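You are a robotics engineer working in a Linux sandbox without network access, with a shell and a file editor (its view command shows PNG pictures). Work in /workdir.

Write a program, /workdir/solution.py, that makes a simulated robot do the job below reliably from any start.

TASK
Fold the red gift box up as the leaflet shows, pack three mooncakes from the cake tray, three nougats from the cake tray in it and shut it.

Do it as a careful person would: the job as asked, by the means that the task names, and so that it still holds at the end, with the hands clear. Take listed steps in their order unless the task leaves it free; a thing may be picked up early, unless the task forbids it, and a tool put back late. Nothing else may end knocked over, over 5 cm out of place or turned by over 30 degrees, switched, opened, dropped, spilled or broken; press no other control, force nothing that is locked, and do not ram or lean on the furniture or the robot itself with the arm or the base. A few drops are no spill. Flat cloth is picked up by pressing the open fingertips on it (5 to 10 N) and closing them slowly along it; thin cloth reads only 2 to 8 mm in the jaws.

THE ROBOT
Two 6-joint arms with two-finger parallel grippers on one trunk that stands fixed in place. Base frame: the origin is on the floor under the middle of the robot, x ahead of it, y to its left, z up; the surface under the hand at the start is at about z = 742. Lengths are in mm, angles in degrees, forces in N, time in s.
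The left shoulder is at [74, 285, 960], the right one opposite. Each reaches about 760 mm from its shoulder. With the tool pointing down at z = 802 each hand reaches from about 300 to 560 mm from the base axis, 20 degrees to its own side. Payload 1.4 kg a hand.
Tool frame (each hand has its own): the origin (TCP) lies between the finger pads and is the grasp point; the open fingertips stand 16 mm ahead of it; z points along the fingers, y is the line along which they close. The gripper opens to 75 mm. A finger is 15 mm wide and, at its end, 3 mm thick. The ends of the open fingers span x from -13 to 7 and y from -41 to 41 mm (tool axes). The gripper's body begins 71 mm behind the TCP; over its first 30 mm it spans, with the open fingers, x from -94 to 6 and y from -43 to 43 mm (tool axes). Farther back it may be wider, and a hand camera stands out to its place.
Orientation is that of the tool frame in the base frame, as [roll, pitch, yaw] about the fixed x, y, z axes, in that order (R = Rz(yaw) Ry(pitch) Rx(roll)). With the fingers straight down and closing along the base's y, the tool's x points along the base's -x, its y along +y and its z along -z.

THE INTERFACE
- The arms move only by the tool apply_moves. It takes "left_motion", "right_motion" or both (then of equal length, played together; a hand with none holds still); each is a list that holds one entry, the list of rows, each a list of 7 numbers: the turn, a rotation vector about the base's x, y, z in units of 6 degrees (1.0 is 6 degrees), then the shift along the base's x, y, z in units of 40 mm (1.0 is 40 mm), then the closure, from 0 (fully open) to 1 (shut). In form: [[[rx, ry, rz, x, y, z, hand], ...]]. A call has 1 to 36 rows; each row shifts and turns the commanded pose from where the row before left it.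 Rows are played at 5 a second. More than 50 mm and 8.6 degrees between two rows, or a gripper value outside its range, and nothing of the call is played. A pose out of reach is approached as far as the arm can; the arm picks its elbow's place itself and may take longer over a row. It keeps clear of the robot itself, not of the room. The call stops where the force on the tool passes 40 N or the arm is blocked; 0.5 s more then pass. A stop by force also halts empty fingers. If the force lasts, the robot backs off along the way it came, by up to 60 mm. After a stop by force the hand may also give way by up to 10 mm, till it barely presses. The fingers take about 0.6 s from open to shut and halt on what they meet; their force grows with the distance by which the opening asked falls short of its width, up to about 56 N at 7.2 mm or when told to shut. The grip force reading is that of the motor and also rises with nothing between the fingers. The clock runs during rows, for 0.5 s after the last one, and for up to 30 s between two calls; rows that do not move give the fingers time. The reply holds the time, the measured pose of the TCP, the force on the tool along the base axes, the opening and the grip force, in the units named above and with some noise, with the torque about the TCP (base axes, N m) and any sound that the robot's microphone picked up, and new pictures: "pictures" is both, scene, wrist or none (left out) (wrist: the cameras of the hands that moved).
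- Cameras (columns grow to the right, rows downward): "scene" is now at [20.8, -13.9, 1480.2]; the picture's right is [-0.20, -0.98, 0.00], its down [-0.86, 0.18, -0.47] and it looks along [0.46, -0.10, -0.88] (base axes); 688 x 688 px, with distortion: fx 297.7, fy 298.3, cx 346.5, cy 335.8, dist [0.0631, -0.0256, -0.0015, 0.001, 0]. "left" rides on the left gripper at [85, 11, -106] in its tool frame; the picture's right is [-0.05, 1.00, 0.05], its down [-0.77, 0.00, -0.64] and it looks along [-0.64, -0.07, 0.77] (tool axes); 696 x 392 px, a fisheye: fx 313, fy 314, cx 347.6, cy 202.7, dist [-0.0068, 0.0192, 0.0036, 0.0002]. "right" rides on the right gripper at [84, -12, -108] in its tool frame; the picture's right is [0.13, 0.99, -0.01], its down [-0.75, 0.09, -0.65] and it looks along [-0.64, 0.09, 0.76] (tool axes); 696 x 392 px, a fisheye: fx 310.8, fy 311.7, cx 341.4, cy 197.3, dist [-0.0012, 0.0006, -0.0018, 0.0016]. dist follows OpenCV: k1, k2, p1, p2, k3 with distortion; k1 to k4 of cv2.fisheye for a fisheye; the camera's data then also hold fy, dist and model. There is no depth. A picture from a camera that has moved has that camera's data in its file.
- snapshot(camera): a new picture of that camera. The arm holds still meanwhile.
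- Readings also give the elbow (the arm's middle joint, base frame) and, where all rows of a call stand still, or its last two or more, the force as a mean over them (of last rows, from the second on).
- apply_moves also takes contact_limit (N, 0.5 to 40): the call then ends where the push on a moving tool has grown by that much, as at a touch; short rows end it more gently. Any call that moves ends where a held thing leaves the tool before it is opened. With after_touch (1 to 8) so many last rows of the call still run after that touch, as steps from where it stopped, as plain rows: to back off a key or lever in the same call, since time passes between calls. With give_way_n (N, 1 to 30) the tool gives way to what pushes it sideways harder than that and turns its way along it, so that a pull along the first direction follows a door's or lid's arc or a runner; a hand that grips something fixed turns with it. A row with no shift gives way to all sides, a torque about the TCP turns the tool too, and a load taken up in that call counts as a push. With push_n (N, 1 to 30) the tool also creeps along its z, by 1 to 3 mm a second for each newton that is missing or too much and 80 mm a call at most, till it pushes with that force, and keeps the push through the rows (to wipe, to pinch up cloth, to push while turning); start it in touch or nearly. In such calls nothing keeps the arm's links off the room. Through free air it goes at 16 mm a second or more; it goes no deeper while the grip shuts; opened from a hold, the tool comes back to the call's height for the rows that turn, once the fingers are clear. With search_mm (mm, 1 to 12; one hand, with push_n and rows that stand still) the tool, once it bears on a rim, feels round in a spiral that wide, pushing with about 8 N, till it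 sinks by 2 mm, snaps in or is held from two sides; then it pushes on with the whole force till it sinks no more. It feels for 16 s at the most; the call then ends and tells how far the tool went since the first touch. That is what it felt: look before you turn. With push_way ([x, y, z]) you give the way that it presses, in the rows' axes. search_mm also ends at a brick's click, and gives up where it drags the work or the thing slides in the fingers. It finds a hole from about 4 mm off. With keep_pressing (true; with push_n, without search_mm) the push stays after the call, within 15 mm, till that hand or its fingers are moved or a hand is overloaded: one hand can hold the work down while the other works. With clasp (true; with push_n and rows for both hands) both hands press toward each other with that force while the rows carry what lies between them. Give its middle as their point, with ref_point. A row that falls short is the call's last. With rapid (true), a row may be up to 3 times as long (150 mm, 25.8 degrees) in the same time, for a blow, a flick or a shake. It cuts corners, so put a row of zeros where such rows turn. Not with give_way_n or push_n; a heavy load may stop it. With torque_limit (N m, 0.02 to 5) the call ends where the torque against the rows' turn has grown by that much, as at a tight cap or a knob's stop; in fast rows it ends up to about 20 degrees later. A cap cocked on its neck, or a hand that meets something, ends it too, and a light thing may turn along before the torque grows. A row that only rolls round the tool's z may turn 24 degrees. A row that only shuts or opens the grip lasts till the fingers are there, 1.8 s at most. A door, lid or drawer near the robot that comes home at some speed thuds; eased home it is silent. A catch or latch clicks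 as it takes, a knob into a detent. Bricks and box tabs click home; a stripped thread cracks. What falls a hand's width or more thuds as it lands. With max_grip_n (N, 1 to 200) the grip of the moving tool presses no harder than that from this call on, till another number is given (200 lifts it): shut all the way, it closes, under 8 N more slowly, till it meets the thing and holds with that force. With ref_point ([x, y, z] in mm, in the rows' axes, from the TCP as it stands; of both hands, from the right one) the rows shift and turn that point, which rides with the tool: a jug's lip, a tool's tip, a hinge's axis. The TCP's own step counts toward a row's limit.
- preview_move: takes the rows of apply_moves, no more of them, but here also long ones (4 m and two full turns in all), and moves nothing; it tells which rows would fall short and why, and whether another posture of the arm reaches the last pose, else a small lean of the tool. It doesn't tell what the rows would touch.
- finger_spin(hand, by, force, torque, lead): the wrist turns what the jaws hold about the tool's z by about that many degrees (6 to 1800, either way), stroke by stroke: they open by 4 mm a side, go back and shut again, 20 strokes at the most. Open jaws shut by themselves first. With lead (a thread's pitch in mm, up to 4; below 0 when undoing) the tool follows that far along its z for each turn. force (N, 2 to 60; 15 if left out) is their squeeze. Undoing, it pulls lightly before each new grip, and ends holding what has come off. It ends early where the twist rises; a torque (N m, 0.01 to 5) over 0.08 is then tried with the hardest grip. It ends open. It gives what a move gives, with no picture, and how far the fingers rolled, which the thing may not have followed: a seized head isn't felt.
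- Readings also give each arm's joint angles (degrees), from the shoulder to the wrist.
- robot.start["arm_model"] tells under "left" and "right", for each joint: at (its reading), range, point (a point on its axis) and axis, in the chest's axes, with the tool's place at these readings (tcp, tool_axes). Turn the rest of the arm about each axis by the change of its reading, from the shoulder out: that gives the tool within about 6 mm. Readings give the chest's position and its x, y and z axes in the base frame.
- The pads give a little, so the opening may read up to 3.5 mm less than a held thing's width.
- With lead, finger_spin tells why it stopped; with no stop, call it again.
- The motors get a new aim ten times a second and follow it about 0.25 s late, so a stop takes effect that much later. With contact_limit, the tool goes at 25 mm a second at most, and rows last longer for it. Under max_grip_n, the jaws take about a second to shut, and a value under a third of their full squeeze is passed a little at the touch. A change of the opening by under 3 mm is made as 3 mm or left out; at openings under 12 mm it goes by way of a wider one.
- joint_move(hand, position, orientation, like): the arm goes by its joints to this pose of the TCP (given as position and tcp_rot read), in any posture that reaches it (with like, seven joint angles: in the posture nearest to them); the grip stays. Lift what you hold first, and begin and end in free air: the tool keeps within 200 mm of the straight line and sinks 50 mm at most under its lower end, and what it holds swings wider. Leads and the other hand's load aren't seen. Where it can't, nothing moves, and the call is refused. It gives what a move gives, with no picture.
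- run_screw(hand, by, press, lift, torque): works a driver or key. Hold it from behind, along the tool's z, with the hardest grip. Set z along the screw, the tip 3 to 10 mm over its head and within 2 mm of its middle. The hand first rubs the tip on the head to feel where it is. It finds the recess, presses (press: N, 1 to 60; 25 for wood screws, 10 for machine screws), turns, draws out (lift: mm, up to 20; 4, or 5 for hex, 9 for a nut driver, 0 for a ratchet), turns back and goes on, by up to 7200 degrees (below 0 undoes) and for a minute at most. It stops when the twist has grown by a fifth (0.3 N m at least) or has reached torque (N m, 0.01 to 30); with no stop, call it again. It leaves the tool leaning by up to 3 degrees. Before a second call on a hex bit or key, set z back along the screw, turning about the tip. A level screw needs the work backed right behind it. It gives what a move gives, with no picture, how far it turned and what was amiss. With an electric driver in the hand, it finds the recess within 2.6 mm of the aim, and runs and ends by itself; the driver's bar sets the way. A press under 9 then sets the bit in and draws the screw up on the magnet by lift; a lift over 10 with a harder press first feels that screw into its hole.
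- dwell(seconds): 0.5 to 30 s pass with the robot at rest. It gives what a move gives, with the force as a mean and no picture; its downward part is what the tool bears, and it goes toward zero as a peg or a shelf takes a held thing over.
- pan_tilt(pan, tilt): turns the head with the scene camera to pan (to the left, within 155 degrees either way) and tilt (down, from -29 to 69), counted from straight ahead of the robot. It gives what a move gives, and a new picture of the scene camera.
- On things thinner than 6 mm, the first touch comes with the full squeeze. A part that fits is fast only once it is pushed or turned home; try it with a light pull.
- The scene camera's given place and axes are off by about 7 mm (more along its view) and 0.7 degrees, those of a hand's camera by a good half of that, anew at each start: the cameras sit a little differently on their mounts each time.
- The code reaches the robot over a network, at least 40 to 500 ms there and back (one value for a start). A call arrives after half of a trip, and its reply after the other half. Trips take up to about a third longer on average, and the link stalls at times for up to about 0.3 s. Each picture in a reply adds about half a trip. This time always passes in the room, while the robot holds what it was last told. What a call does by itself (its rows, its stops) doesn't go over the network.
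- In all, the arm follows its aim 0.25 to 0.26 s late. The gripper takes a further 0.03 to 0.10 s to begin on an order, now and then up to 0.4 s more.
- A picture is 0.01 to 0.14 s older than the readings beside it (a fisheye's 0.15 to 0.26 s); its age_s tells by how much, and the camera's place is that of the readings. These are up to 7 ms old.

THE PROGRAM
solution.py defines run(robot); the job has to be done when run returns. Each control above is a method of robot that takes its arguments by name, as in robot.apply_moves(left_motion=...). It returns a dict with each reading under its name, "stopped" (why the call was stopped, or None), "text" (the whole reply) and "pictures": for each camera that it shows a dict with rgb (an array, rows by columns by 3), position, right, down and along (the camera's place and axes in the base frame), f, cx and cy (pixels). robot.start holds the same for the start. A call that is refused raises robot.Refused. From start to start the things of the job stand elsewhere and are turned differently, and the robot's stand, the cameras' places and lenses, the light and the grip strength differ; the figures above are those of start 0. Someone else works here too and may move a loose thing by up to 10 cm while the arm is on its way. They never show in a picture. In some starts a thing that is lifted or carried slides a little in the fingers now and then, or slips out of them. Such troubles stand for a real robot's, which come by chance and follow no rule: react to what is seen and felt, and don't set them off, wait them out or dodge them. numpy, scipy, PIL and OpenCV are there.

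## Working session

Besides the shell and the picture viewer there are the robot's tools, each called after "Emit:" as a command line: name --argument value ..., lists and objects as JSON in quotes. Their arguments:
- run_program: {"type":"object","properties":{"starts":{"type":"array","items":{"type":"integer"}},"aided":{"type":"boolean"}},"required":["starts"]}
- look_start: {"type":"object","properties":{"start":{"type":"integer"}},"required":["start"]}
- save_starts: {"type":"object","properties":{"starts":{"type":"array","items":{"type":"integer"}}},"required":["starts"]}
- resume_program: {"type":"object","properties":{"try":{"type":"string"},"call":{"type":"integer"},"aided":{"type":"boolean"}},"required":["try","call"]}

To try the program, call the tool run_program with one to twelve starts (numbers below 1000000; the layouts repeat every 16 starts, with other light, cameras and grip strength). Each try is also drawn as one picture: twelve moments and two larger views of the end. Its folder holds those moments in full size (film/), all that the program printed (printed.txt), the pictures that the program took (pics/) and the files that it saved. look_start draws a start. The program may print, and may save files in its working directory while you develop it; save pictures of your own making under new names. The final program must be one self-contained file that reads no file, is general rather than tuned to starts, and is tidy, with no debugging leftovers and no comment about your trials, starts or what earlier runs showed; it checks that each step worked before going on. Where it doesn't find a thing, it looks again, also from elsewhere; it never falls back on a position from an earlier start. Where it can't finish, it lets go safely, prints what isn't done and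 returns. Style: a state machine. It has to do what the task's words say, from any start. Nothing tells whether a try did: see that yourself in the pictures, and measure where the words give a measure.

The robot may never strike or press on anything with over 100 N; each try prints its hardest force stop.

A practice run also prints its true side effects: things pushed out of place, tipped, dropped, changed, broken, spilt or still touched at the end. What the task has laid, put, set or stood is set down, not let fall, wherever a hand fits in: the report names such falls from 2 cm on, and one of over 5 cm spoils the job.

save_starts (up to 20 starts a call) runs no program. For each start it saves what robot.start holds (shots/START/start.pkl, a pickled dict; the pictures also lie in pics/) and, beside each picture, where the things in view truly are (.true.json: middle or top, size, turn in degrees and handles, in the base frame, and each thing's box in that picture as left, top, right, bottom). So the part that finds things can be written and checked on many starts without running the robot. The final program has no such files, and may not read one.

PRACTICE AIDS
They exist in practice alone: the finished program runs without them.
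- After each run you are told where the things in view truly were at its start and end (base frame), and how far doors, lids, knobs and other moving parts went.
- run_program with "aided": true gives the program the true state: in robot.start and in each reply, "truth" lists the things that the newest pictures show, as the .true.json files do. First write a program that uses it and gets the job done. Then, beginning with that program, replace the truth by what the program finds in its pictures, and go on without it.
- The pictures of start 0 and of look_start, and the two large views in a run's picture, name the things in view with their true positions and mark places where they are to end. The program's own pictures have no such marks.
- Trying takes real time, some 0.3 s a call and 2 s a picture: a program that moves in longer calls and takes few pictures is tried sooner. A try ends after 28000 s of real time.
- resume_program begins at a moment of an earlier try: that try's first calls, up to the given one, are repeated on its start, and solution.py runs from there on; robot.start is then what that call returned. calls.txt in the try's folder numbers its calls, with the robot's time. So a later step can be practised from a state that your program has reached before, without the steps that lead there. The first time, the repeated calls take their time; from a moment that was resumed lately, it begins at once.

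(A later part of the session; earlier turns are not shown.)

```bash
cd /workdir && wc -l src/*.py dev/*.py
```

```text
  268 src/a_geometry.py
  265 src/b_sight.py
  148 src/c_arms.py
  304 src/d_job.py
    9 dev/b.py
   26 dev/col.py
   19 dev/colfit.py
   16 dev/e1.py
    9 dev/e2.py
    6 dev/e3.py
   29 dev/e4.py
    2 dev/e5.py
   35 dev/fake.py
   16 dev/feas.py
   53 dev/fit0.py
   62 dev/harness.py
   91 dev/lib0.py
   11 dev/mk.py
   14 dev/ov.py
   30 dev/p.py
   18 dev/s.py
   19 dev/t.py
   24 dev/v.py
 1474 total
```

```bash
cd /workdir && cat src/a_geometry.py
```

```text
"""Fold a flat gift box as its leaflet shows, pack the cakes in it and shut it.

Lengths are in mm, angles in degrees and forces in N. Poses are 4 x 4 matrices;
the pose of a hand is that of the point midway between its fingertips.
"""
import re
from collections import namedtuple
from itertools import product

import cv2
import numpy as np
from scipy.optimize import least_squares
from scipy.spatial.transform import Rotation

# ---------------------------------------------------------------- geometry

X, Y, Z = np.eye(3)


def turn(axis, degrees):
    return cv2.Rodrigues(np.asarray(axis, float) * np.radians(degrees))[0]


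def frame(rotation=np.eye(3), origin=(0, 0, 0)):
    pose = np.eye(4)
    pose[:3, :3], pose[:3, 3] = rotation, origin
    return pose


def about(point, axis, degrees):
    rotation = turn(axis, degrees)
    return frame(rotation, point - rotation @ point)


def shifted(pose, shift):
    return frame(pose[:3, :3], pose[:3, 3] + shift)


def apply(pose, points):
    return np.asarray(points, float) @ pose[:3, :3].T + pose[:3, 3]


def between(start, end):
    """The turn (a rotation vector) and the shift from one pose to another."""
    rotation = Rotation.from_matrix(end[:3, :3] @ start[:3, :3].T)
    return rotation.as_rotvec(degrees=True), end[:3, 3] - start[:3, 3]


def length(vectors):
    return np.linalg.norm(vectors, axis=-1)


def unit(vectors):
    return vectors / np.maximum(length(vectors), 1e-9)[..., None]


def heading(degrees):
    return turn(Z, degrees) @ X


def bearing(vector):
    return np.degrees(np.arctan2(vector[1], vector[0]))


def wrapped(degrees, period=360):
    return (degrees + period / 2) % period - period / 2


# ---------------------------------------------------------------- the arms

HANDS = {"left": 1, "right": -1}
FOOT = {hand: np.array([60.0, 300 * side, 960]) for hand, side in HANDS.items()}
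TIP = frame(origin=(2, 0, 16))
JOINT_RANGE = np.array([[-148, 173], [-88, 118], [14, 175], [-88, 88], [2, 178], [-118, 118]])
JOINT_STIFFNESS = np.array([310, 310, 310, 9.4, 9.4, 9.4]) * 1000 * np.pi / 180  # N mm per degree


def attitude(yaw, pitch=0, roll=0):
    """Fingers down with the camera trailing behind `yaw`; pitch points them ahead, roll to the left."""
    return turn(Z, yaw) @ turn(Y, -pitch) @ turn(X, roll) @ np.diag([-1.0, 1, -1])


def azimuth(hand, point):
    return bearing(point - FOOT[hand])


class Posture:
    """The joints of an arm that put its fingertips at a pose."""

    def __init__(self, hand, pose):
        side, foot, tool = HANDS[hand], FOOT[hand], pose[:3, :3]
        wrist = apply(pose, (-46, 0, -182.5))
        aim = azimuth(hand, wrist)
        out, across = heading(aim), heading(aim + 90)
        link = unit(tool[:, 2] - across * (tool[:, 2] @ across))
        shoulder, knuckle = foot + 20 * out, wrist - 74 * link
        span = knuckle - shoulder
        stretch = (span @ span - 264 ** 2 - 252.2 ** 2) / (2 * 264 * 252.2)
        bend = np.arccos(np.clip(stretch, -1, 1))
        lift = np.arctan2(span @ out, span[2]) - np.arctan2(252.2 * np.sin(bend), 264 + 252.2 * np.cos(bend))
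        elbow = shoulder + 264 * (out * np.sin(lift) + Z * np.cos(lift))
        slope = np.arctan2(link @ out, link[2]) % (2 * np.pi)
        swing = np.cross(across, link)
        spin = np.arctan2(np.cross(swing, tool[:, 0]) @ tool[:, 2], swing @ tool[:, 0])
        lift, bend, slope, lean, spin = np.degrees([lift, bend, slope, np.arcsin(tool[:, 2] @ across), spin])
        self.angles = np.array([-side * aim, lift, bend + 13.8, slope - lift - bend - 13.8,
                                90 + side * lean, -side * spin])
        self.margin = -90 * stretch if stretch > 1 else np.min([self.angles - JOINT_RANGE[:, 0],
                                                                JOINT_RANGE[:, 1] - self.angles])
        self.pose = pose
        self.points = np.array([foot, shoulder, elbow, knuckle, wrist, wrist])
        self.axes = np.array([Z, across, across, across, swing, tool[:, 2]])

    def displacement(self, offsets):
        """The motion of the hand when each joint turns by its offset."""
        return np.linalg.multi_dot([about(*joint) for joint in zip(self.points, self.axes, offsets)])

    def torques(self, point, force):
        return (np.cross(point - self.points, force) * self.axes).sum(1)

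    def led(self, force):
        """The pose to ask of the soft joints so that the fingertips push with a force."""
        return self.displacement(self.torques(self.pose[:3, 3], force) / JOINT_STIFFNESS) @ self.pose

    def weight(self):
        """The torque of the arm's own weight on each joint, in N m."""
        hand = self.torques(apply(self.pose, (-35, 0, -110)), -10 * Z)
        wrist = self.torques(self.points[3], -10 * Z) * [1, 1, 1, 0, 0, 0]
        elbow = self.torques(self.points[2], -12 * Z) * [1, 1, 0, 0, 0, 0]
        return (hand + wrist + elbow) / 1000

    def balls(self, opening):
        """Balls (x, y, z, radius) that cover fingers, hand, camera, wrist, forearm and upper arm, in this order."""
        half = opening / 2
        pair = np.array([(0, half + 2, -8, 8), (-10, half + 2, -28, 14), (-12, half + 6, -55, 18),
                         (-45, half + 6, -65, 18), (-17, max(22, half), -85, 24), (-70, max(22, half), -85, 24)])
        hand = np.r_[np.stack([pair, pair * (1, -1, 1, 1)], 1).reshape(-1, 4),
                     [(-46, 0, -120, 33), (-46, 0, -150, 33), (25, 0, -135, 16), (85, 0, -128, 26)]]
        shoulder, elbow, knuckle, wrist = self.points[1:5]
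        arm = np.r_[[wrist - 66 * self.axes[4], wrist, (wrist + knuckle) / 2],
                    np.linspace(knuckle, elbow + 40 * Z, 7), np.linspace(elbow, shoulder, 7)[:5]]
        radii = [39, 40, 46, 48, 42, 40, 42, 52, 62, 62] + [55] * 5
        return np.r_[np.c_[apply(self.pose, hand[:, :3]), hand[:, 3]], np.c_[arm, radii]]


def gap(balls, others):
    return (length(balls[:, None, :3] - others[:, :3]) - balls[:, None, 3] - others[:, 3]).min(initial=99)


def deck_gap(balls):
    """The room between an arm and the deck on which the arms stand."""
    return (np.hypot(np.maximum(balls[:, 0] - 150, 0), np.maximum(balls[:, 2] - 895, 0)) - balls[:, 3]).min()


# ---------------------------------------------------------------- the box

# The flat blank in the box frame: the origin is in the middle of the floor, x points to the
# right side and y to the lid. The first two corners of an outline are the ends of its crease.
CARD = 3.0
Panel = namedtuple("Panel", "parent corners hinge outward")


def make_panels():
    outlines = {
        "floor": (None, [(-101.5, -86.5), (101.5, -86.5), (101.5, 86.7), (-101.5, 86.7)]),
        "front wall": ("floor", [(-103, -86.5), (103, -86.5), (103, -139.6), (-103, -139.6)]),
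        "wall top": ("front wall", [(-100, -139.6), (100, -139.6), (100, -146.4), (-100, -146.4)]),
        "inner wall": ("wall top", [(-99, -146.4), (99, -146.4), (96.5, -196), (-96.5, -196)]),
        "back wall": ("floor", [(-103, 86.7), (103, 86.7), (103, 140), (-103, 140)]),
        "lid": ("back wall", [(-97, 140), (97, 140), (97, 303), (-97, 303)]),
        "lid flap": ("lid", [(-90, 303), (90, 303), (80, 347), (-80, 347)]),
    }
    ear = np.array([(104, 83.3), (152.5, 83.3), (152.5, 122.5), (142.5, 142.5), (104, 142.5)])
    wall = np.array([(101.5, -84), (101.5, 84), (154.5, 84), (154.5, -84)])
    wing = np.array([(97, 295.5), (97, 146.5), (112, 155), (126, 171), (141, 196), (141, 279)])
    for side, sign in (("left", -1), ("right", 1)):
        outlines[side + " side"] = ("floor", wall * (sign, 1))
        outlines[side + " front ear"] = (side + " side", ear * (sign, -1))
        outlines[side + " back ear"] = (side + " side", ear * (sign, 1))
        outlines[side + " lid wing"] = ("lid", wing * (sign, 1))
    panels = {}
    for name, (parent, outline) in outlines.items():
        corners = np.c_[outline, np.zeros(len(outline))]
        hinge = corners[:2].mean(0)
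        normal = unit(np.cross(corners[1] - corners[0], Z))
        panels[name] = Panel(parent, corners, hinge, normal * np.sign(normal @ (corners[2] - hinge)))
    return panels


PANELS = make_panels()
FOLDS = list(PANELS)[1:]


def panel_poses(box, angles):
    """For each panel, the pose that takes the flat blank to where that panel is."""
    poses = {"floor": box}
    for name in FOLDS:
        parent, _, hinge, outward = PANELS[name]
        poses[name] = poses[parent] @ about(hinge, np.cross(outward, Z), angles[name])
    return poses


def carried_by(fold, name):
    return name is not None and (name == fold or carried_by(fold, PANELS[name].parent))


def borders(corners):
    """The start, the end and the outward normal of each border of a convex outline."""
    ends = np.roll(corners, -1, 0)
    normals = unit(np.cross(ends - corners, Z))
    return corners, ends, normals * np.sign(normals[0] @ (corners[0] - corners.mean(0)))


def make_marks():
    """Points along all borders: their panel, place and outward normal, and whether the card is cut there."""
    marks = []
    for index, (name, panel) in enumerate(PANELS.items()):
        creases = [other.hinge for key, other in PANELS.items() if name in (key, other.parent)]
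        for start, end, normal in zip(*borders(panel.corners)):
            cut = all(abs((hinge - start) @ normal) > 1 for hinge in creases)
            for share in np.linspace(0, 1, int(length(end - start) / 5) + 2)[1:-1]:
                marks.append((index, start + share * (end - start), normal, cut))
    return [np.array(column) for column in zip(*marks)]


MARK_PANEL, MARK_PLACE, MARK_NORMAL, MARK_CUT = make_marks()
BORDERS = [borders(panel.corners) for panel in PANELS.values()]
OUTLINE = np.concatenate([panel.corners for panel in PANELS.values()])
CARRIES = np.array([[carried_by(fold, name) for fold in FOLDS] for name in PANELS])


def standing(poses):
    """Small balls all over those panels that stand up from the table."""
    points = []
    for index, pose in enumerate(poses.values()):
        rim = MARK_PLACE[MARK_PANEL == index]
        points += [apply(pose, rim.mean(0) + share * (rim[::step] - rim.mean(0))) for share, step in ((1, 3), (0.65, 9), (0.3, 20))]
    points = np.concatenate(points)
    points = points[points[:, 2] > poses["floor"][2, 3] + 10]
    return np.c_[points, np.full(len(points), CARD)]


class Crease:
    """A crease in the room, with the ways in which its panel points and moves at each angle."""

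    def __init__(self, poses, name):
        panel = PANELS[name]
        pose = poses[panel.parent]
        self.middle = apply(pose, panel.hinge)
        self.flat, self.normal = pose[:3, :3] @ panel.outward, pose[:3, 2]
        self.axis = np.cross(self.flat, self.normal)
        self.span = length(panel.corners[1] - panel.corners[0])
        depths = (panel.corners - panel.hinge) @ panel.outward
        self.depth = depths.max()
        rim = (apply(pose, panel.corners[depths > self.depth - 1]) - self.middle) @ self.axis
        self.places = np.linspace(rim.min() + 18, rim.max() - 18, 5)  # along the cut edge opposite

    def radial(self, angle):
        return turn(self.axis, angle) @ self.flat

    def onward(self, angle):
        return self.radial(angle + 90)

    def push(self, angle, radius):
        """The force that bends the crease this far."""
        return self.onward(angle) * 0.014 * self.span * (11 + angle - 0.6 * max(angle - 35, 0)) / radius
```

```bash
cd /workdir && cat src/b_sight.py
```

```text
# ---------------------------------------------------------------- seeing

TABLE_HEIGHT = 742.0


def table_grid(height, step, x_range=(100, 900), y_range=(-700, 900)):
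    x, y = np.meshgrid(np.arange(*x_range, step), np.arange(*y_range, step), indexing="ij")
    return np.stack([x, y, np.full(x.shape, height)], -1)


def disc(radius):
    return cv2.getStructuringElement(cv2.MORPH_ELLIPSE, (2 * radius + 1,) * 2)


def sample(image, pixels):
    pixels = np.clip(pixels, -9, 9999).astype(np.float32)
    return cv2.remap(image, pixels[..., 0], pixels[..., 1], cv2.INTER_LINEAR)


class View:
    """One picture, with the postures in which the arms were read."""

    def __init__(self, camera, picture, postures):
        self.camera, self.picture, self.postures = camera, picture, postures
        axes = Rotation.from_matrix(np.column_stack([picture[key] for key in ("right", "down", "along")]))
        self.pose = self.given = frame(axes.as_matrix(), picture["position"])
        self.rgb = cv2.GaussianBlur(np.asarray(picture["rgb"], np.float32), (0, 0), 0.7)
        red, green = self.rgb[..., 0], self.rgb[..., 1]
        self.redness = (red - green) / (red + green + 30)
        dark = ((self.rgb.max(2) < 100) & (red - green < 22)).astype(np.uint8)
        hidden = cv2.dilate(cv2.erode(dark, disc(2 if camera == "scene" else 4)), disc(4 if camera == "scene" else 8))
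        if camera == "scene":
            for posture in postures.values():
                for point in np.concatenate([np.linspace(*posture.points[i:i + 2], 12) for i in (1, 2)]):
                    radius = 55 * picture["f"] / ((point - self.pose[:3, 3]) @ self.pose[:3, 2])
                    centre = np.clip(self.project(point + 25 * Z), -999, 1999)
                    cv2.circle(hidden, centre.astype(int).tolist(), int(abs(radius)), 1, -1)
        self.clear = 1 - hidden.astype(np.float32)

    def project(self, points):
        x, y, z = np.moveaxis((points - self.pose[:3, 3]) @ self.pose[:3, :3], -1, 0)
        lens = self.picture
        k = lens["dist"]
        if lens["model"] == "fisheye":
            radius = np.hypot(x, y) + 1e-9
            angle = np.minimum(np.arctan2(radius, z), 1.6)
            scale = angle * np.polyval([*k[::-1], 1], angle ** 2) / radius
            u, v = x * scale, y * scale
        else:
            x, y = x / z, y / z
            square = np.minimum(x * x + y * y, 3)
            scale = np.polyval([k[4], k[1], k[0], 1], square)
            u = x * scale + 2 * k[2] * x * y + k[3] * (square + 2 * x * x)
            v = y * scale + 2 * k[3] * x * y + k[2] * (square + 2 * y * y)
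        return np.stack([lens["cx"] + lens["f"] * u, lens["cy"] + lens["fy"] * v], -1)

    def fingertip(self, tip, root):
        """The pixel of the dark fingertip that is expected at `tip`."""
        tip, root = self.project(np.array([tip, root]))
        grid = tip + np.stack(np.meshgrid(*[np.arange(-80, 80, 0.4)] * 2), -1)
        dark = (sample(self.rgb, grid).max(2) < 95).astype(np.uint8)
        labels = cv2.connectedComponents(cv2.morphologyEx(dark, cv2.MORPH_OPEN, disc(3)))[1]
        pixels = grid[labels == np.bincount(labels[(length(grid - root) < 15) & (labels > 0)], minlength=1).argmax()]
        ahead = pixels @ unit(tip - root)
        return pixels[ahead > ahead.max() - 1.5].mean(0) + 0.7 * unit(tip - root)

    def flat_blank(self):
        """The pose of the flat blank, and the share of it that is seen."""
        grid = table_grid(TABLE_HEIGHT, 4)
        red = (sample(self.redness, self.project(grid)) > 0.17).astype(np.float32)
        matches = []
        for yaw in range(-180, 180, 3):
            stencil = np.zeros((201, 201), np.float32)
            for panel in PANELS.values():
                corners = (panel.corners @ turn(Z, yaw).T)[:, 1::-1] / 4 + 100
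                cv2.fillConvexPoly(stencil, corners.round().astype(np.int32), 1)
            share = cv2.filter2D(red, -1, stencil / stencil.sum(), borderType=cv2.BORDER_CONSTANT)
            matches.append((frame(turn(Z, yaw), grid.reshape(-1, 3)[share.argmax()]), share.max()))
        return max(matches, key=lambda match: match[1])

    def cover(self, poses, names):
        """The pixels that these panels cover."""
        mask = np.zeros(self.redness.shape, np.uint8)
        for name in names:
            outline = self.project(apply(poses[name], MARK_PLACE[MARK_PANEL == list(PANELS).index(name)]))
            cv2.fillPoly(mask, [outline.round().astype(np.int32)], 1)
        return mask

    def edges(self, poses, marks=slice(None)):
        """Those marks at which red should end in this picture: panel, point, pixel, direction and scale."""
        stack = np.array(list(poses.values()))
        panel, eye = MARK_PANEL[marks], self.pose[:3, 3]
        rotation = stack[panel, :3, :3]
        points = np.einsum("nij,nj->ni", rotation, MARK_PLACE[marks]) + stack[panel, :3, 3]
        outward, face = np.einsum("nij,nj->ni", rotation, MARK_NORMAL[marks]), rotation[:, :, 2]
        sight = unit(eye - points)
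        facing = (face * sight).sum(1)
        points = points + face * np.sign(facing)[:, None] * CARD / 2
        pixels, along, beyond = self.project(np.array([points, points + np.cross(face, outward), points + outward]))
        across = unit(along - pixels)[:, ::-1] * (1, -1)
        across *= np.sign((across * (beyond - pixels)).sum(1))[:, None]
        scale = self.picture["f"] / length(eye - points)
        covered, backed = np.zeros((2, len(points)), bool)
        for index, (pose, (starts, _, normals)) in enumerate(zip(stack, BORDERS)):
            origin = (eye - pose[:3, 3]) @ pose[:3, :3]
            rays = np.array([points - eye, points + 4 * outward - eye]) @ pose[:3, :3]
            share = -origin[2] / (rays[..., 2] + 1e-9)
            outside = ((origin + share[..., None] * rays) @ normals.T - (starts * normals).sum(1)).max(2)
            met = (share > 0) & (panel != index)
            covered |= met[0] & (outside[0] < 3) & (share[0] < 1)
            backed |= met[1] & (outside[1] < 1)
        cut_shows = MARK_CUT[marks] & ((outward * sight).sum(1) * CARD * scale > 0.7) & (points[:, 2] > stack[0, 2, 3] + 8)
        keep = ~covered & (~backed | cut_shows) & (abs(facing) > 0.12) & (sample(self.clear, pixels[None])[0] > 0.99)
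        return panel[keep], points[keep], pixels[keep], across[keep], scale[keep]

    def steps(self, pixels, across, offsets):
        """How sharply red ends at each offset from each pixel."""
        line = pixels[:, None] + offsets[..., None] * across[:, None]
        before, after = line - 1.2 * across[:, None], line + 1.2 * across[:, None]
        inside = sample(self.redness, before)
        return (inside - sample(self.redness, after)) * (inside > 0.12) * (sample(self.clear, after) > 0.99)


class Belief:
    """A Kalman filter over the box's pose and creases and over the errors of arms and cameras."""

    SPREAD = {
        "box": [30, 30, 10, 5],
        "folds": [0.2] * len(FOLDS),
        "scene": [5, 5, 9, 0.7, 0.7, 0.7],
        **{hand: [1.0, 1.0, 1.0, 2.5, 2.5, 2.5] for hand in HANDS},
        **{hand + " sag": [0.01, 0.1, 0.1, 0.7, 0.7, 0.01] for hand in HANDS},
        **{hand + " camera": [0.4, 0.4, 0.4, 0.4, 0.4, 0.4] for hand in HANDS},
    }
    PLAY = np.array([0.15, 0.1, 0.1, 0.4, 0.4, 0.4])

    def __init__(self):
        ends = np.cumsum([len(spread) for spread in self.SPREAD.values()])
        self.slot = {key: np.arange(end - len(self.SPREAD[key]), end) for key, end in zip(self.SPREAD, ends)}
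        self.mean = np.zeros(ends[-1])
        self.covariance = np.diag(np.concatenate(list(self.SPREAD.values())) ** 2.0)
        self.mount = {}

    @property
    def box(self):
        *origin, yaw = self.mean[self.slot["box"]]
        return frame(turn(Z, yaw), origin)

    @property
    def angles(self):
        return dict(zip(FOLDS, self.mean[self.slot["folds"]]))

    def poses(self, angles=()):
        return panel_poses(self.box, {**self.angles, **dict(angles)})

    def expect_box(self, pose, spread):
        slot = self.slot["box"][[0, 1, 3]]
        self.mean[slot] = *pose[:2, 3], bearing(pose[:, 0])
        self.covariance[slot, slot] += (spread * np.array([1, 1, 0.4])) ** 2

    def expect_fold(self, name, angle, spread=6):
        index = self.slot["folds"][FOLDS.index(name)]
        self.mean[index] = angle
        self.covariance[index, :] = self.covariance[:, index] = 0
        self.covariance[index, index] = spread ** 2

    def arm_error(self, hand, posture, play=0):
        """The motion from where a hand is read to where it is."""
        sag = self.mean[self.slot[hand + " sag"]] * posture.weight()
        return posture.displacement(self.mean[self.slot[hand]] + sag + play)

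    def find_mount(self, view):
        """Find how a hand camera sits from its open fingertips; tell whether they were seen."""
        hand = view.postures[view.camera].pose
        tips, roots = np.array([[(2, y, -1.8) for y in (-38.7, 38.7)], [(-3, y, -30) for y in (-41, 41)]])
        seen = [view.fingertip(*apply(hand, pair)) for pair in zip(tips, roots)]
        fit = least_squares(lambda shift: (view.project(apply(hand, tips - shift)) - seen).ravel(), np.zeros(3))
        if length(fit.x) < 20 and abs(fit.fun).max() < 1.5:
            self.mount[view.camera] = fit.x
        return view.camera in self.mount

    def place(self, view, play=0):
        """Put a view's camera where it is believed to be."""
        if view.camera == "scene":
            error, anchor = self.mean[self.slot["scene"]], view.given
            view.anchor = view.pose = anchor @ frame(turn(error[3:], 1), error[:3])
        else:
            error, posture = self.mean[self.slot[view.camera + " camera"]], view.postures[view.camera]
            view.anchor = self.arm_error(view.camera, posture, play) @ posture.pose
            mount = frame(turn(error[3:], 1), error[:3] + self.mount[view.camera])
            view.pose = view.anchor @ mount @ np.linalg.inv(posture.pose) @ view.given
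        return view

    def find_fold(self, views, name, angles):
        """Set a crease to that of the angles at which the box's outline fits the pictures best."""
        moving = [other for other in PANELS if carried_by(name, other)]
        trials = [self.poses({name: angle}) for angle in angles]
        scores = -1.5 * abs(angles - self.angles[name])
        for view in map(self.place, views):
            free = 1 - cv2.dilate(view.cover(trials[0], set(PANELS) - set(moving)), disc(2))
            votes = np.clip((view.redness - 0.14) * 15, -1, 1) * view.clear * free
            pixel = length(apply(trials[0][name], PANELS[name].hinge) - view.pose[:3, 3]) / view.picture["f"]
            scores += [(votes * view.cover(poses, moving)).sum() * pixel ** 2 for poses in trials]
        self.scores = scores
        self.expect_fold(name, angles[scores.argmax()])

    def sensitivity(self, view, poses, edges):
        """How far each edge moves in a picture with each number of the state, and with the joints' play."""
        panel, points, pixels, across, _ = edges
        shift = ((view.project(points + 0.1 * np.eye(3)[:, None]) - pixels) * across).sum(2).T * 10

        def turning(centres, axes):
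            return np.radians(np.cross(points, shift) @ axes.T + shift @ np.cross(centres, axes).T)

        rows, play = np.zeros((len(points), len(self.mean))), np.zeros((len(points), 6))
        rows[:, self.slot["box"]] = np.c_[shift, turning(self.box[:3, 3], Z[None])]
        hinges = np.array([apply(poses[name], PANELS[name].hinge) for name in FOLDS])
        axes = np.array([poses[name][:3, :3] @ np.cross(PANELS[name].outward, Z) for name in FOLDS])
        rows[:, self.slot["folds"]] = turning(hinges, axes) * CARRIES[panel]
        camera = -np.c_[shift @ view.anchor[:3, :3], turning(view.anchor[:3, 3], view.anchor[:3, :3].T)]
        if view.camera == "scene":
            rows[:, self.slot["scene"]] = camera
        else:
            posture = view.postures[view.camera]
            play = -turning(posture.points, posture.axes)
            rows[:, self.slot[view.camera]] = play
            rows[:, self.slot[view.camera + " sag"]] = play * posture.weight()
            rows[:, self.slot[view.camera + " camera"]] = camera
        return rows, play

    def update(self, views):
        """Fit the model's edges to pictures, searching ever more narrowly."""
        size = len(self.mean)
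        prior = np.r_[self.mean, np.zeros(6 * len(views))]
        spread = np.diag(np.r_[np.zeros(size), np.tile(self.PLAY ** 2, len(views))])
        spread[:size, :size] = self.covariance
        state, stiffness = prior.copy(), np.linalg.inv(spread)
        for width in (2.5, 1.8, 1.2, 0.8, 0.5, 0.3, 0.15, 0, 0):
            poses = self.poses()
            information, pull = stiffness.copy(), stiffness @ (prior - state)
            for number, view in enumerate(views):
                own = slice(size + 6 * number, size + 6 * number + 6)
                edges = self.place(view, state[own]).edges(poses)
                _, _, pixels, across, scale = edges
                view.agreement = 0
                if len(pixels) < 10:
                    continue
                rows = np.zeros((len(pixels), len(state)))
                rows[:, :size], rows[:, own] = self.sensitivity(view, poses, edges)
                reach = np.clip(width * np.sqrt(((rows @ spread) * rows).sum(1)), 2 + scale, 60)
                shares = np.linspace(-1, 1, 81)
                steps = view.steps(pixels, across, reach[:, None] * shares)
                best = (steps / (1 + shares ** 2)).argmax(1)
                found = (steps.max(1) > 0.05) & (abs(shares[best]) < 1)
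                miss = reach * shares[best]
                weight = found / (1 + (3 * shares[best]) ** 2) / (4 + 4 * scale ** 2 + reach ** 2 / 4)
                information += (rows.T * weight) @ rows
                pull += rows.T @ (weight * miss)
                view.agreement = found.mean()
            state += np.linalg.solve(information, pull)
            self.mean = state[:size].copy()
        self.covariance = np.linalg.inv(information)[:size, :size]
        self.play = state[size:]
```

```bash
cd /workdir && cat src/c_arms.py
```

```text
# ---------------------------------------------------------------- moving

OPEN = 75.0
Goal = namedtuple("Goal", "pose opening force", defaults=(None, np.zeros(3)))


class Trouble(Exception):
    """A step did not go as planned."""


def other(hand):
    return "right" if hand == "left" else "left"


def leaning(hand, point, degrees, toward=0):
    """The turn that tilts downward fingers away from their arm's foot, or `toward` degrees left of that."""
    return turn(heading(azimuth(hand, point) + toward - 90), degrees)


def within_reach(hand, pose):
    """The pose, with the fingers leaning outward as far as the arm needs."""
    for _ in range(15):
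        posture = Posture(hand, pose)
        if posture.angles[2] > 30 and posture.angles[3] < 80:
            break
        pose = about(pose[:3, 3], posture.axes[1], -3) @ pose
    return pose


def raised(goal, height):
    return goal._replace(pose=shifted(goal.pose, height * Z))


class Arms:
    """Moves the hands to true poses, and leads the soft joints so that they give a wanted force."""

    def __init__(self, robot, belief):
        self.robot, self.belief, self.reading = robot, belief, robot.start
        self.command = {hand: self.read(hand) for hand in HANDS}
        self.opening = {hand: self.width(hand) for hand in HANDS}

    def read(self, hand):
        rotation = Rotation.from_euler("xyz", self.reading[hand + "_tcp_rot"], degrees=True)
        return frame(rotation.as_matrix(), self.reading[hand + "_position"]) @ TIP

    def pose(self, hand):
        return self.belief.arm_error(hand, Posture(hand, self.read(hand))) @ self.read(hand)

    def tip(self, hand):
        return self.pose(hand)[:3, 3]

    def width(self, hand):
        return self.reading[hand + "_gripper_width"]

    def force(self, hand):
        return np.array(self.reading[hand + "_contact_force"])

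    def aim(self, hand, goal):
        pose = goal.pose
        for _ in range(2):
            pose = np.linalg.inv(self.belief.arm_error(hand, Posture(hand, pose))) @ goal.pose
        return Posture(hand, pose).led(goal.force)

    def move(self, step=40.0, settle=0, options=(), **paths):
        """Take hands through lists of goals, `step` mm a row; tell why that was stopped, if it was."""
        track = {hand: [(self.command[hand], self.opening[hand])] for hand in paths}
        for goals in zip(*paths.values()):
            legs = {hand: between(track[hand][-1][0], self.aim(hand, goal)) for hand, goal in zip(paths, goals)}
            count = int(max(max(length(spin) / 8, length(shift) / step) for spin, shift in legs.values())) + 1
            for (hand, (spin, shift)), goal in zip(legs.items(), goals):
                pose, opening = track[hand][-1]
                change = 0 if goal.opening is None else goal.opening - opening
                track[hand] += [(frame(turn(spin, share) @ pose[:3, :3], pose[:3, 3] + share * shift),
                                 opening + share * change) for share in np.arange(1, count + 1) / count]
        for points in track.values():
            points += points[-1:] * settle
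        for first in range(0, len(points) - 1, 36):
            parts = {hand: points[first:first + 37] for hand, points in track.items()}
            motions = {hand + "_motion": [list(map(self.row, part, part[1:]))] for hand, part in parts.items()}
            self.reading = self.robot.apply_moves(**motions, **dict(options))
            short = {hand: int(row) for hand, row in re.findall(r"(\w+) hand out of reach.*?row (\d+)", self.reading["text"])}
            for hand, part in parts.items():
                self.command[hand], self.opening[hand] = part[min(short.values(), default=-1) - (hand in short)]
            if self.reading["stopped"] and not short:
                self.command = {hand: self.read(hand) for hand in HANDS}
            if self.reading["stopped"] or short:
                raise Trouble(self.reading["stopped"] or "a hand fell short of its goal")

    @staticmethod
    def row(start, end):
        spin, shift = between(*(pose @ np.linalg.inv(TIP) for pose, _ in (start, end)))
        return np.r_[spin / 6, shift / 40, np.clip(1 - end[1] / OPEN, 0, 1)].tolist()

    def route(self, hand, goal, height):
        """Goals that take a hand up to a height, across, and down; it turns at the end that is on its own side."""
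        start, end = (within_reach(hand, shifted(pose, Z * max(height - pose[2, 3], 0)))
                      for pose in (self.pose(hand), goal.pose))
        yaws = [bearing(posture.axes[1]) - 90 + HANDS[hand] * posture.angles[5]
                for posture in (Posture(hand, start), Posture(hand, end))]
        lean, shift = between(*(frame(turn(Z, -yaw) @ pose[:3, :3], pose[:3, 3]) for yaw, pose in zip(yaws, (start, end))))
        goals = []
        for share in np.linspace(0, 1, 9):
            turned = np.clip(2 * share - (shift[1] * HANDS[hand] > 0), 0, 1)
            spin = turn(Z, np.interp(turned, (0, 1), yaws)) @ turn(lean, turned) @ turn(Z, -yaws[0])
            pose = within_reach(hand, frame(spin @ start[:3, :3], start[:3, 3] + share * shift))
            if 0 < share < 1:
                pose = shifted(pose, X * max(20 - deck_gap(Posture(hand, pose).balls(OPEN)), 0))
            goals.append(Goal(pose, np.interp(share, (0, 1), (self.opening[hand], goal.opening))))
        return goals + [goal]

    def travel(self, height, **goals):
        """Take hands over a height to their goals; one waits where it would come near the other."""
        routes = {hand: [Goal(self.pose(hand), self.opening[hand])] for hand in HANDS}
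        for hand, goal in goals.items():
            routes[hand] += self.route(hand, goal, height)
        left, right = ([Posture(hand, goal.pose).balls(goal.opening) for goal in routes[hand]] for hand in HANDS)
        timings = {(0, 0): (25, [])}
        for i, j in list(np.ndindex(len(left), len(right)))[1:]:
            room, steps = max((timings[key] for key in ((i - 1, j - 1), (i - 1, j), (i, j - 1)) if key in timings),
                              key=lambda timing: timing[0] - 0.5 * len(timing[1]))
            timings[i, j] = min(room, gap(left[i], right[j])), steps + [dict(left=i, right=j)]
        self.move(48, 1, **{hand: [routes[hand][step[hand]] for step in timings[i, j][1]] for hand in goals})
        for hand in goals:  # rows are relative, so in free air their sum is drawn toward the reading
            spin, shift = between(self.command[hand], self.read(hand))
            lost = length(spin) > 2.5 or length(shift) > 10
            self.command[hand] = self.read(hand) if lost else shifted(self.command[hand], 0.25 * shift)

    def touch(self, **goals):
        """Lower hands through their goals until they bear on something; tell how far above the goals that is."""
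        self.move(8, **{hand: [Goal(shifted(goal.pose, 3 * Z))] for hand, goal in goals.items()})
        friction, heights = {hand: np.clip(self.force(hand)[2], 0, 6) for hand in goals}, {}
        for height in np.arange(1, -10, -1.5):
            self.move(**{hand: [Goal(shifted(goals[hand].pose, height * Z), None, -2 * Z)] for hand in goals.keys() - heights})
            for hand in goals.keys() - heights:
                if self.force(hand)[2] > friction[hand] + 4:
                    heights[hand] = self.tip(hand)[2] - goals[hand].pose[2, 3]
            if len(heights) == len(goals):
                return heights
        raise Trouble("the fingertips found nothing to bear on")

    def wait(self, seconds):
        self.reading = self.robot.dwell(seconds=seconds)

    def view(self, camera):
        picture = self.robot.snapshot(camera=camera)["pictures"][camera]
        return View(camera, picture, {hand: Posture(hand, self.read(hand)) for hand in HANDS})
```

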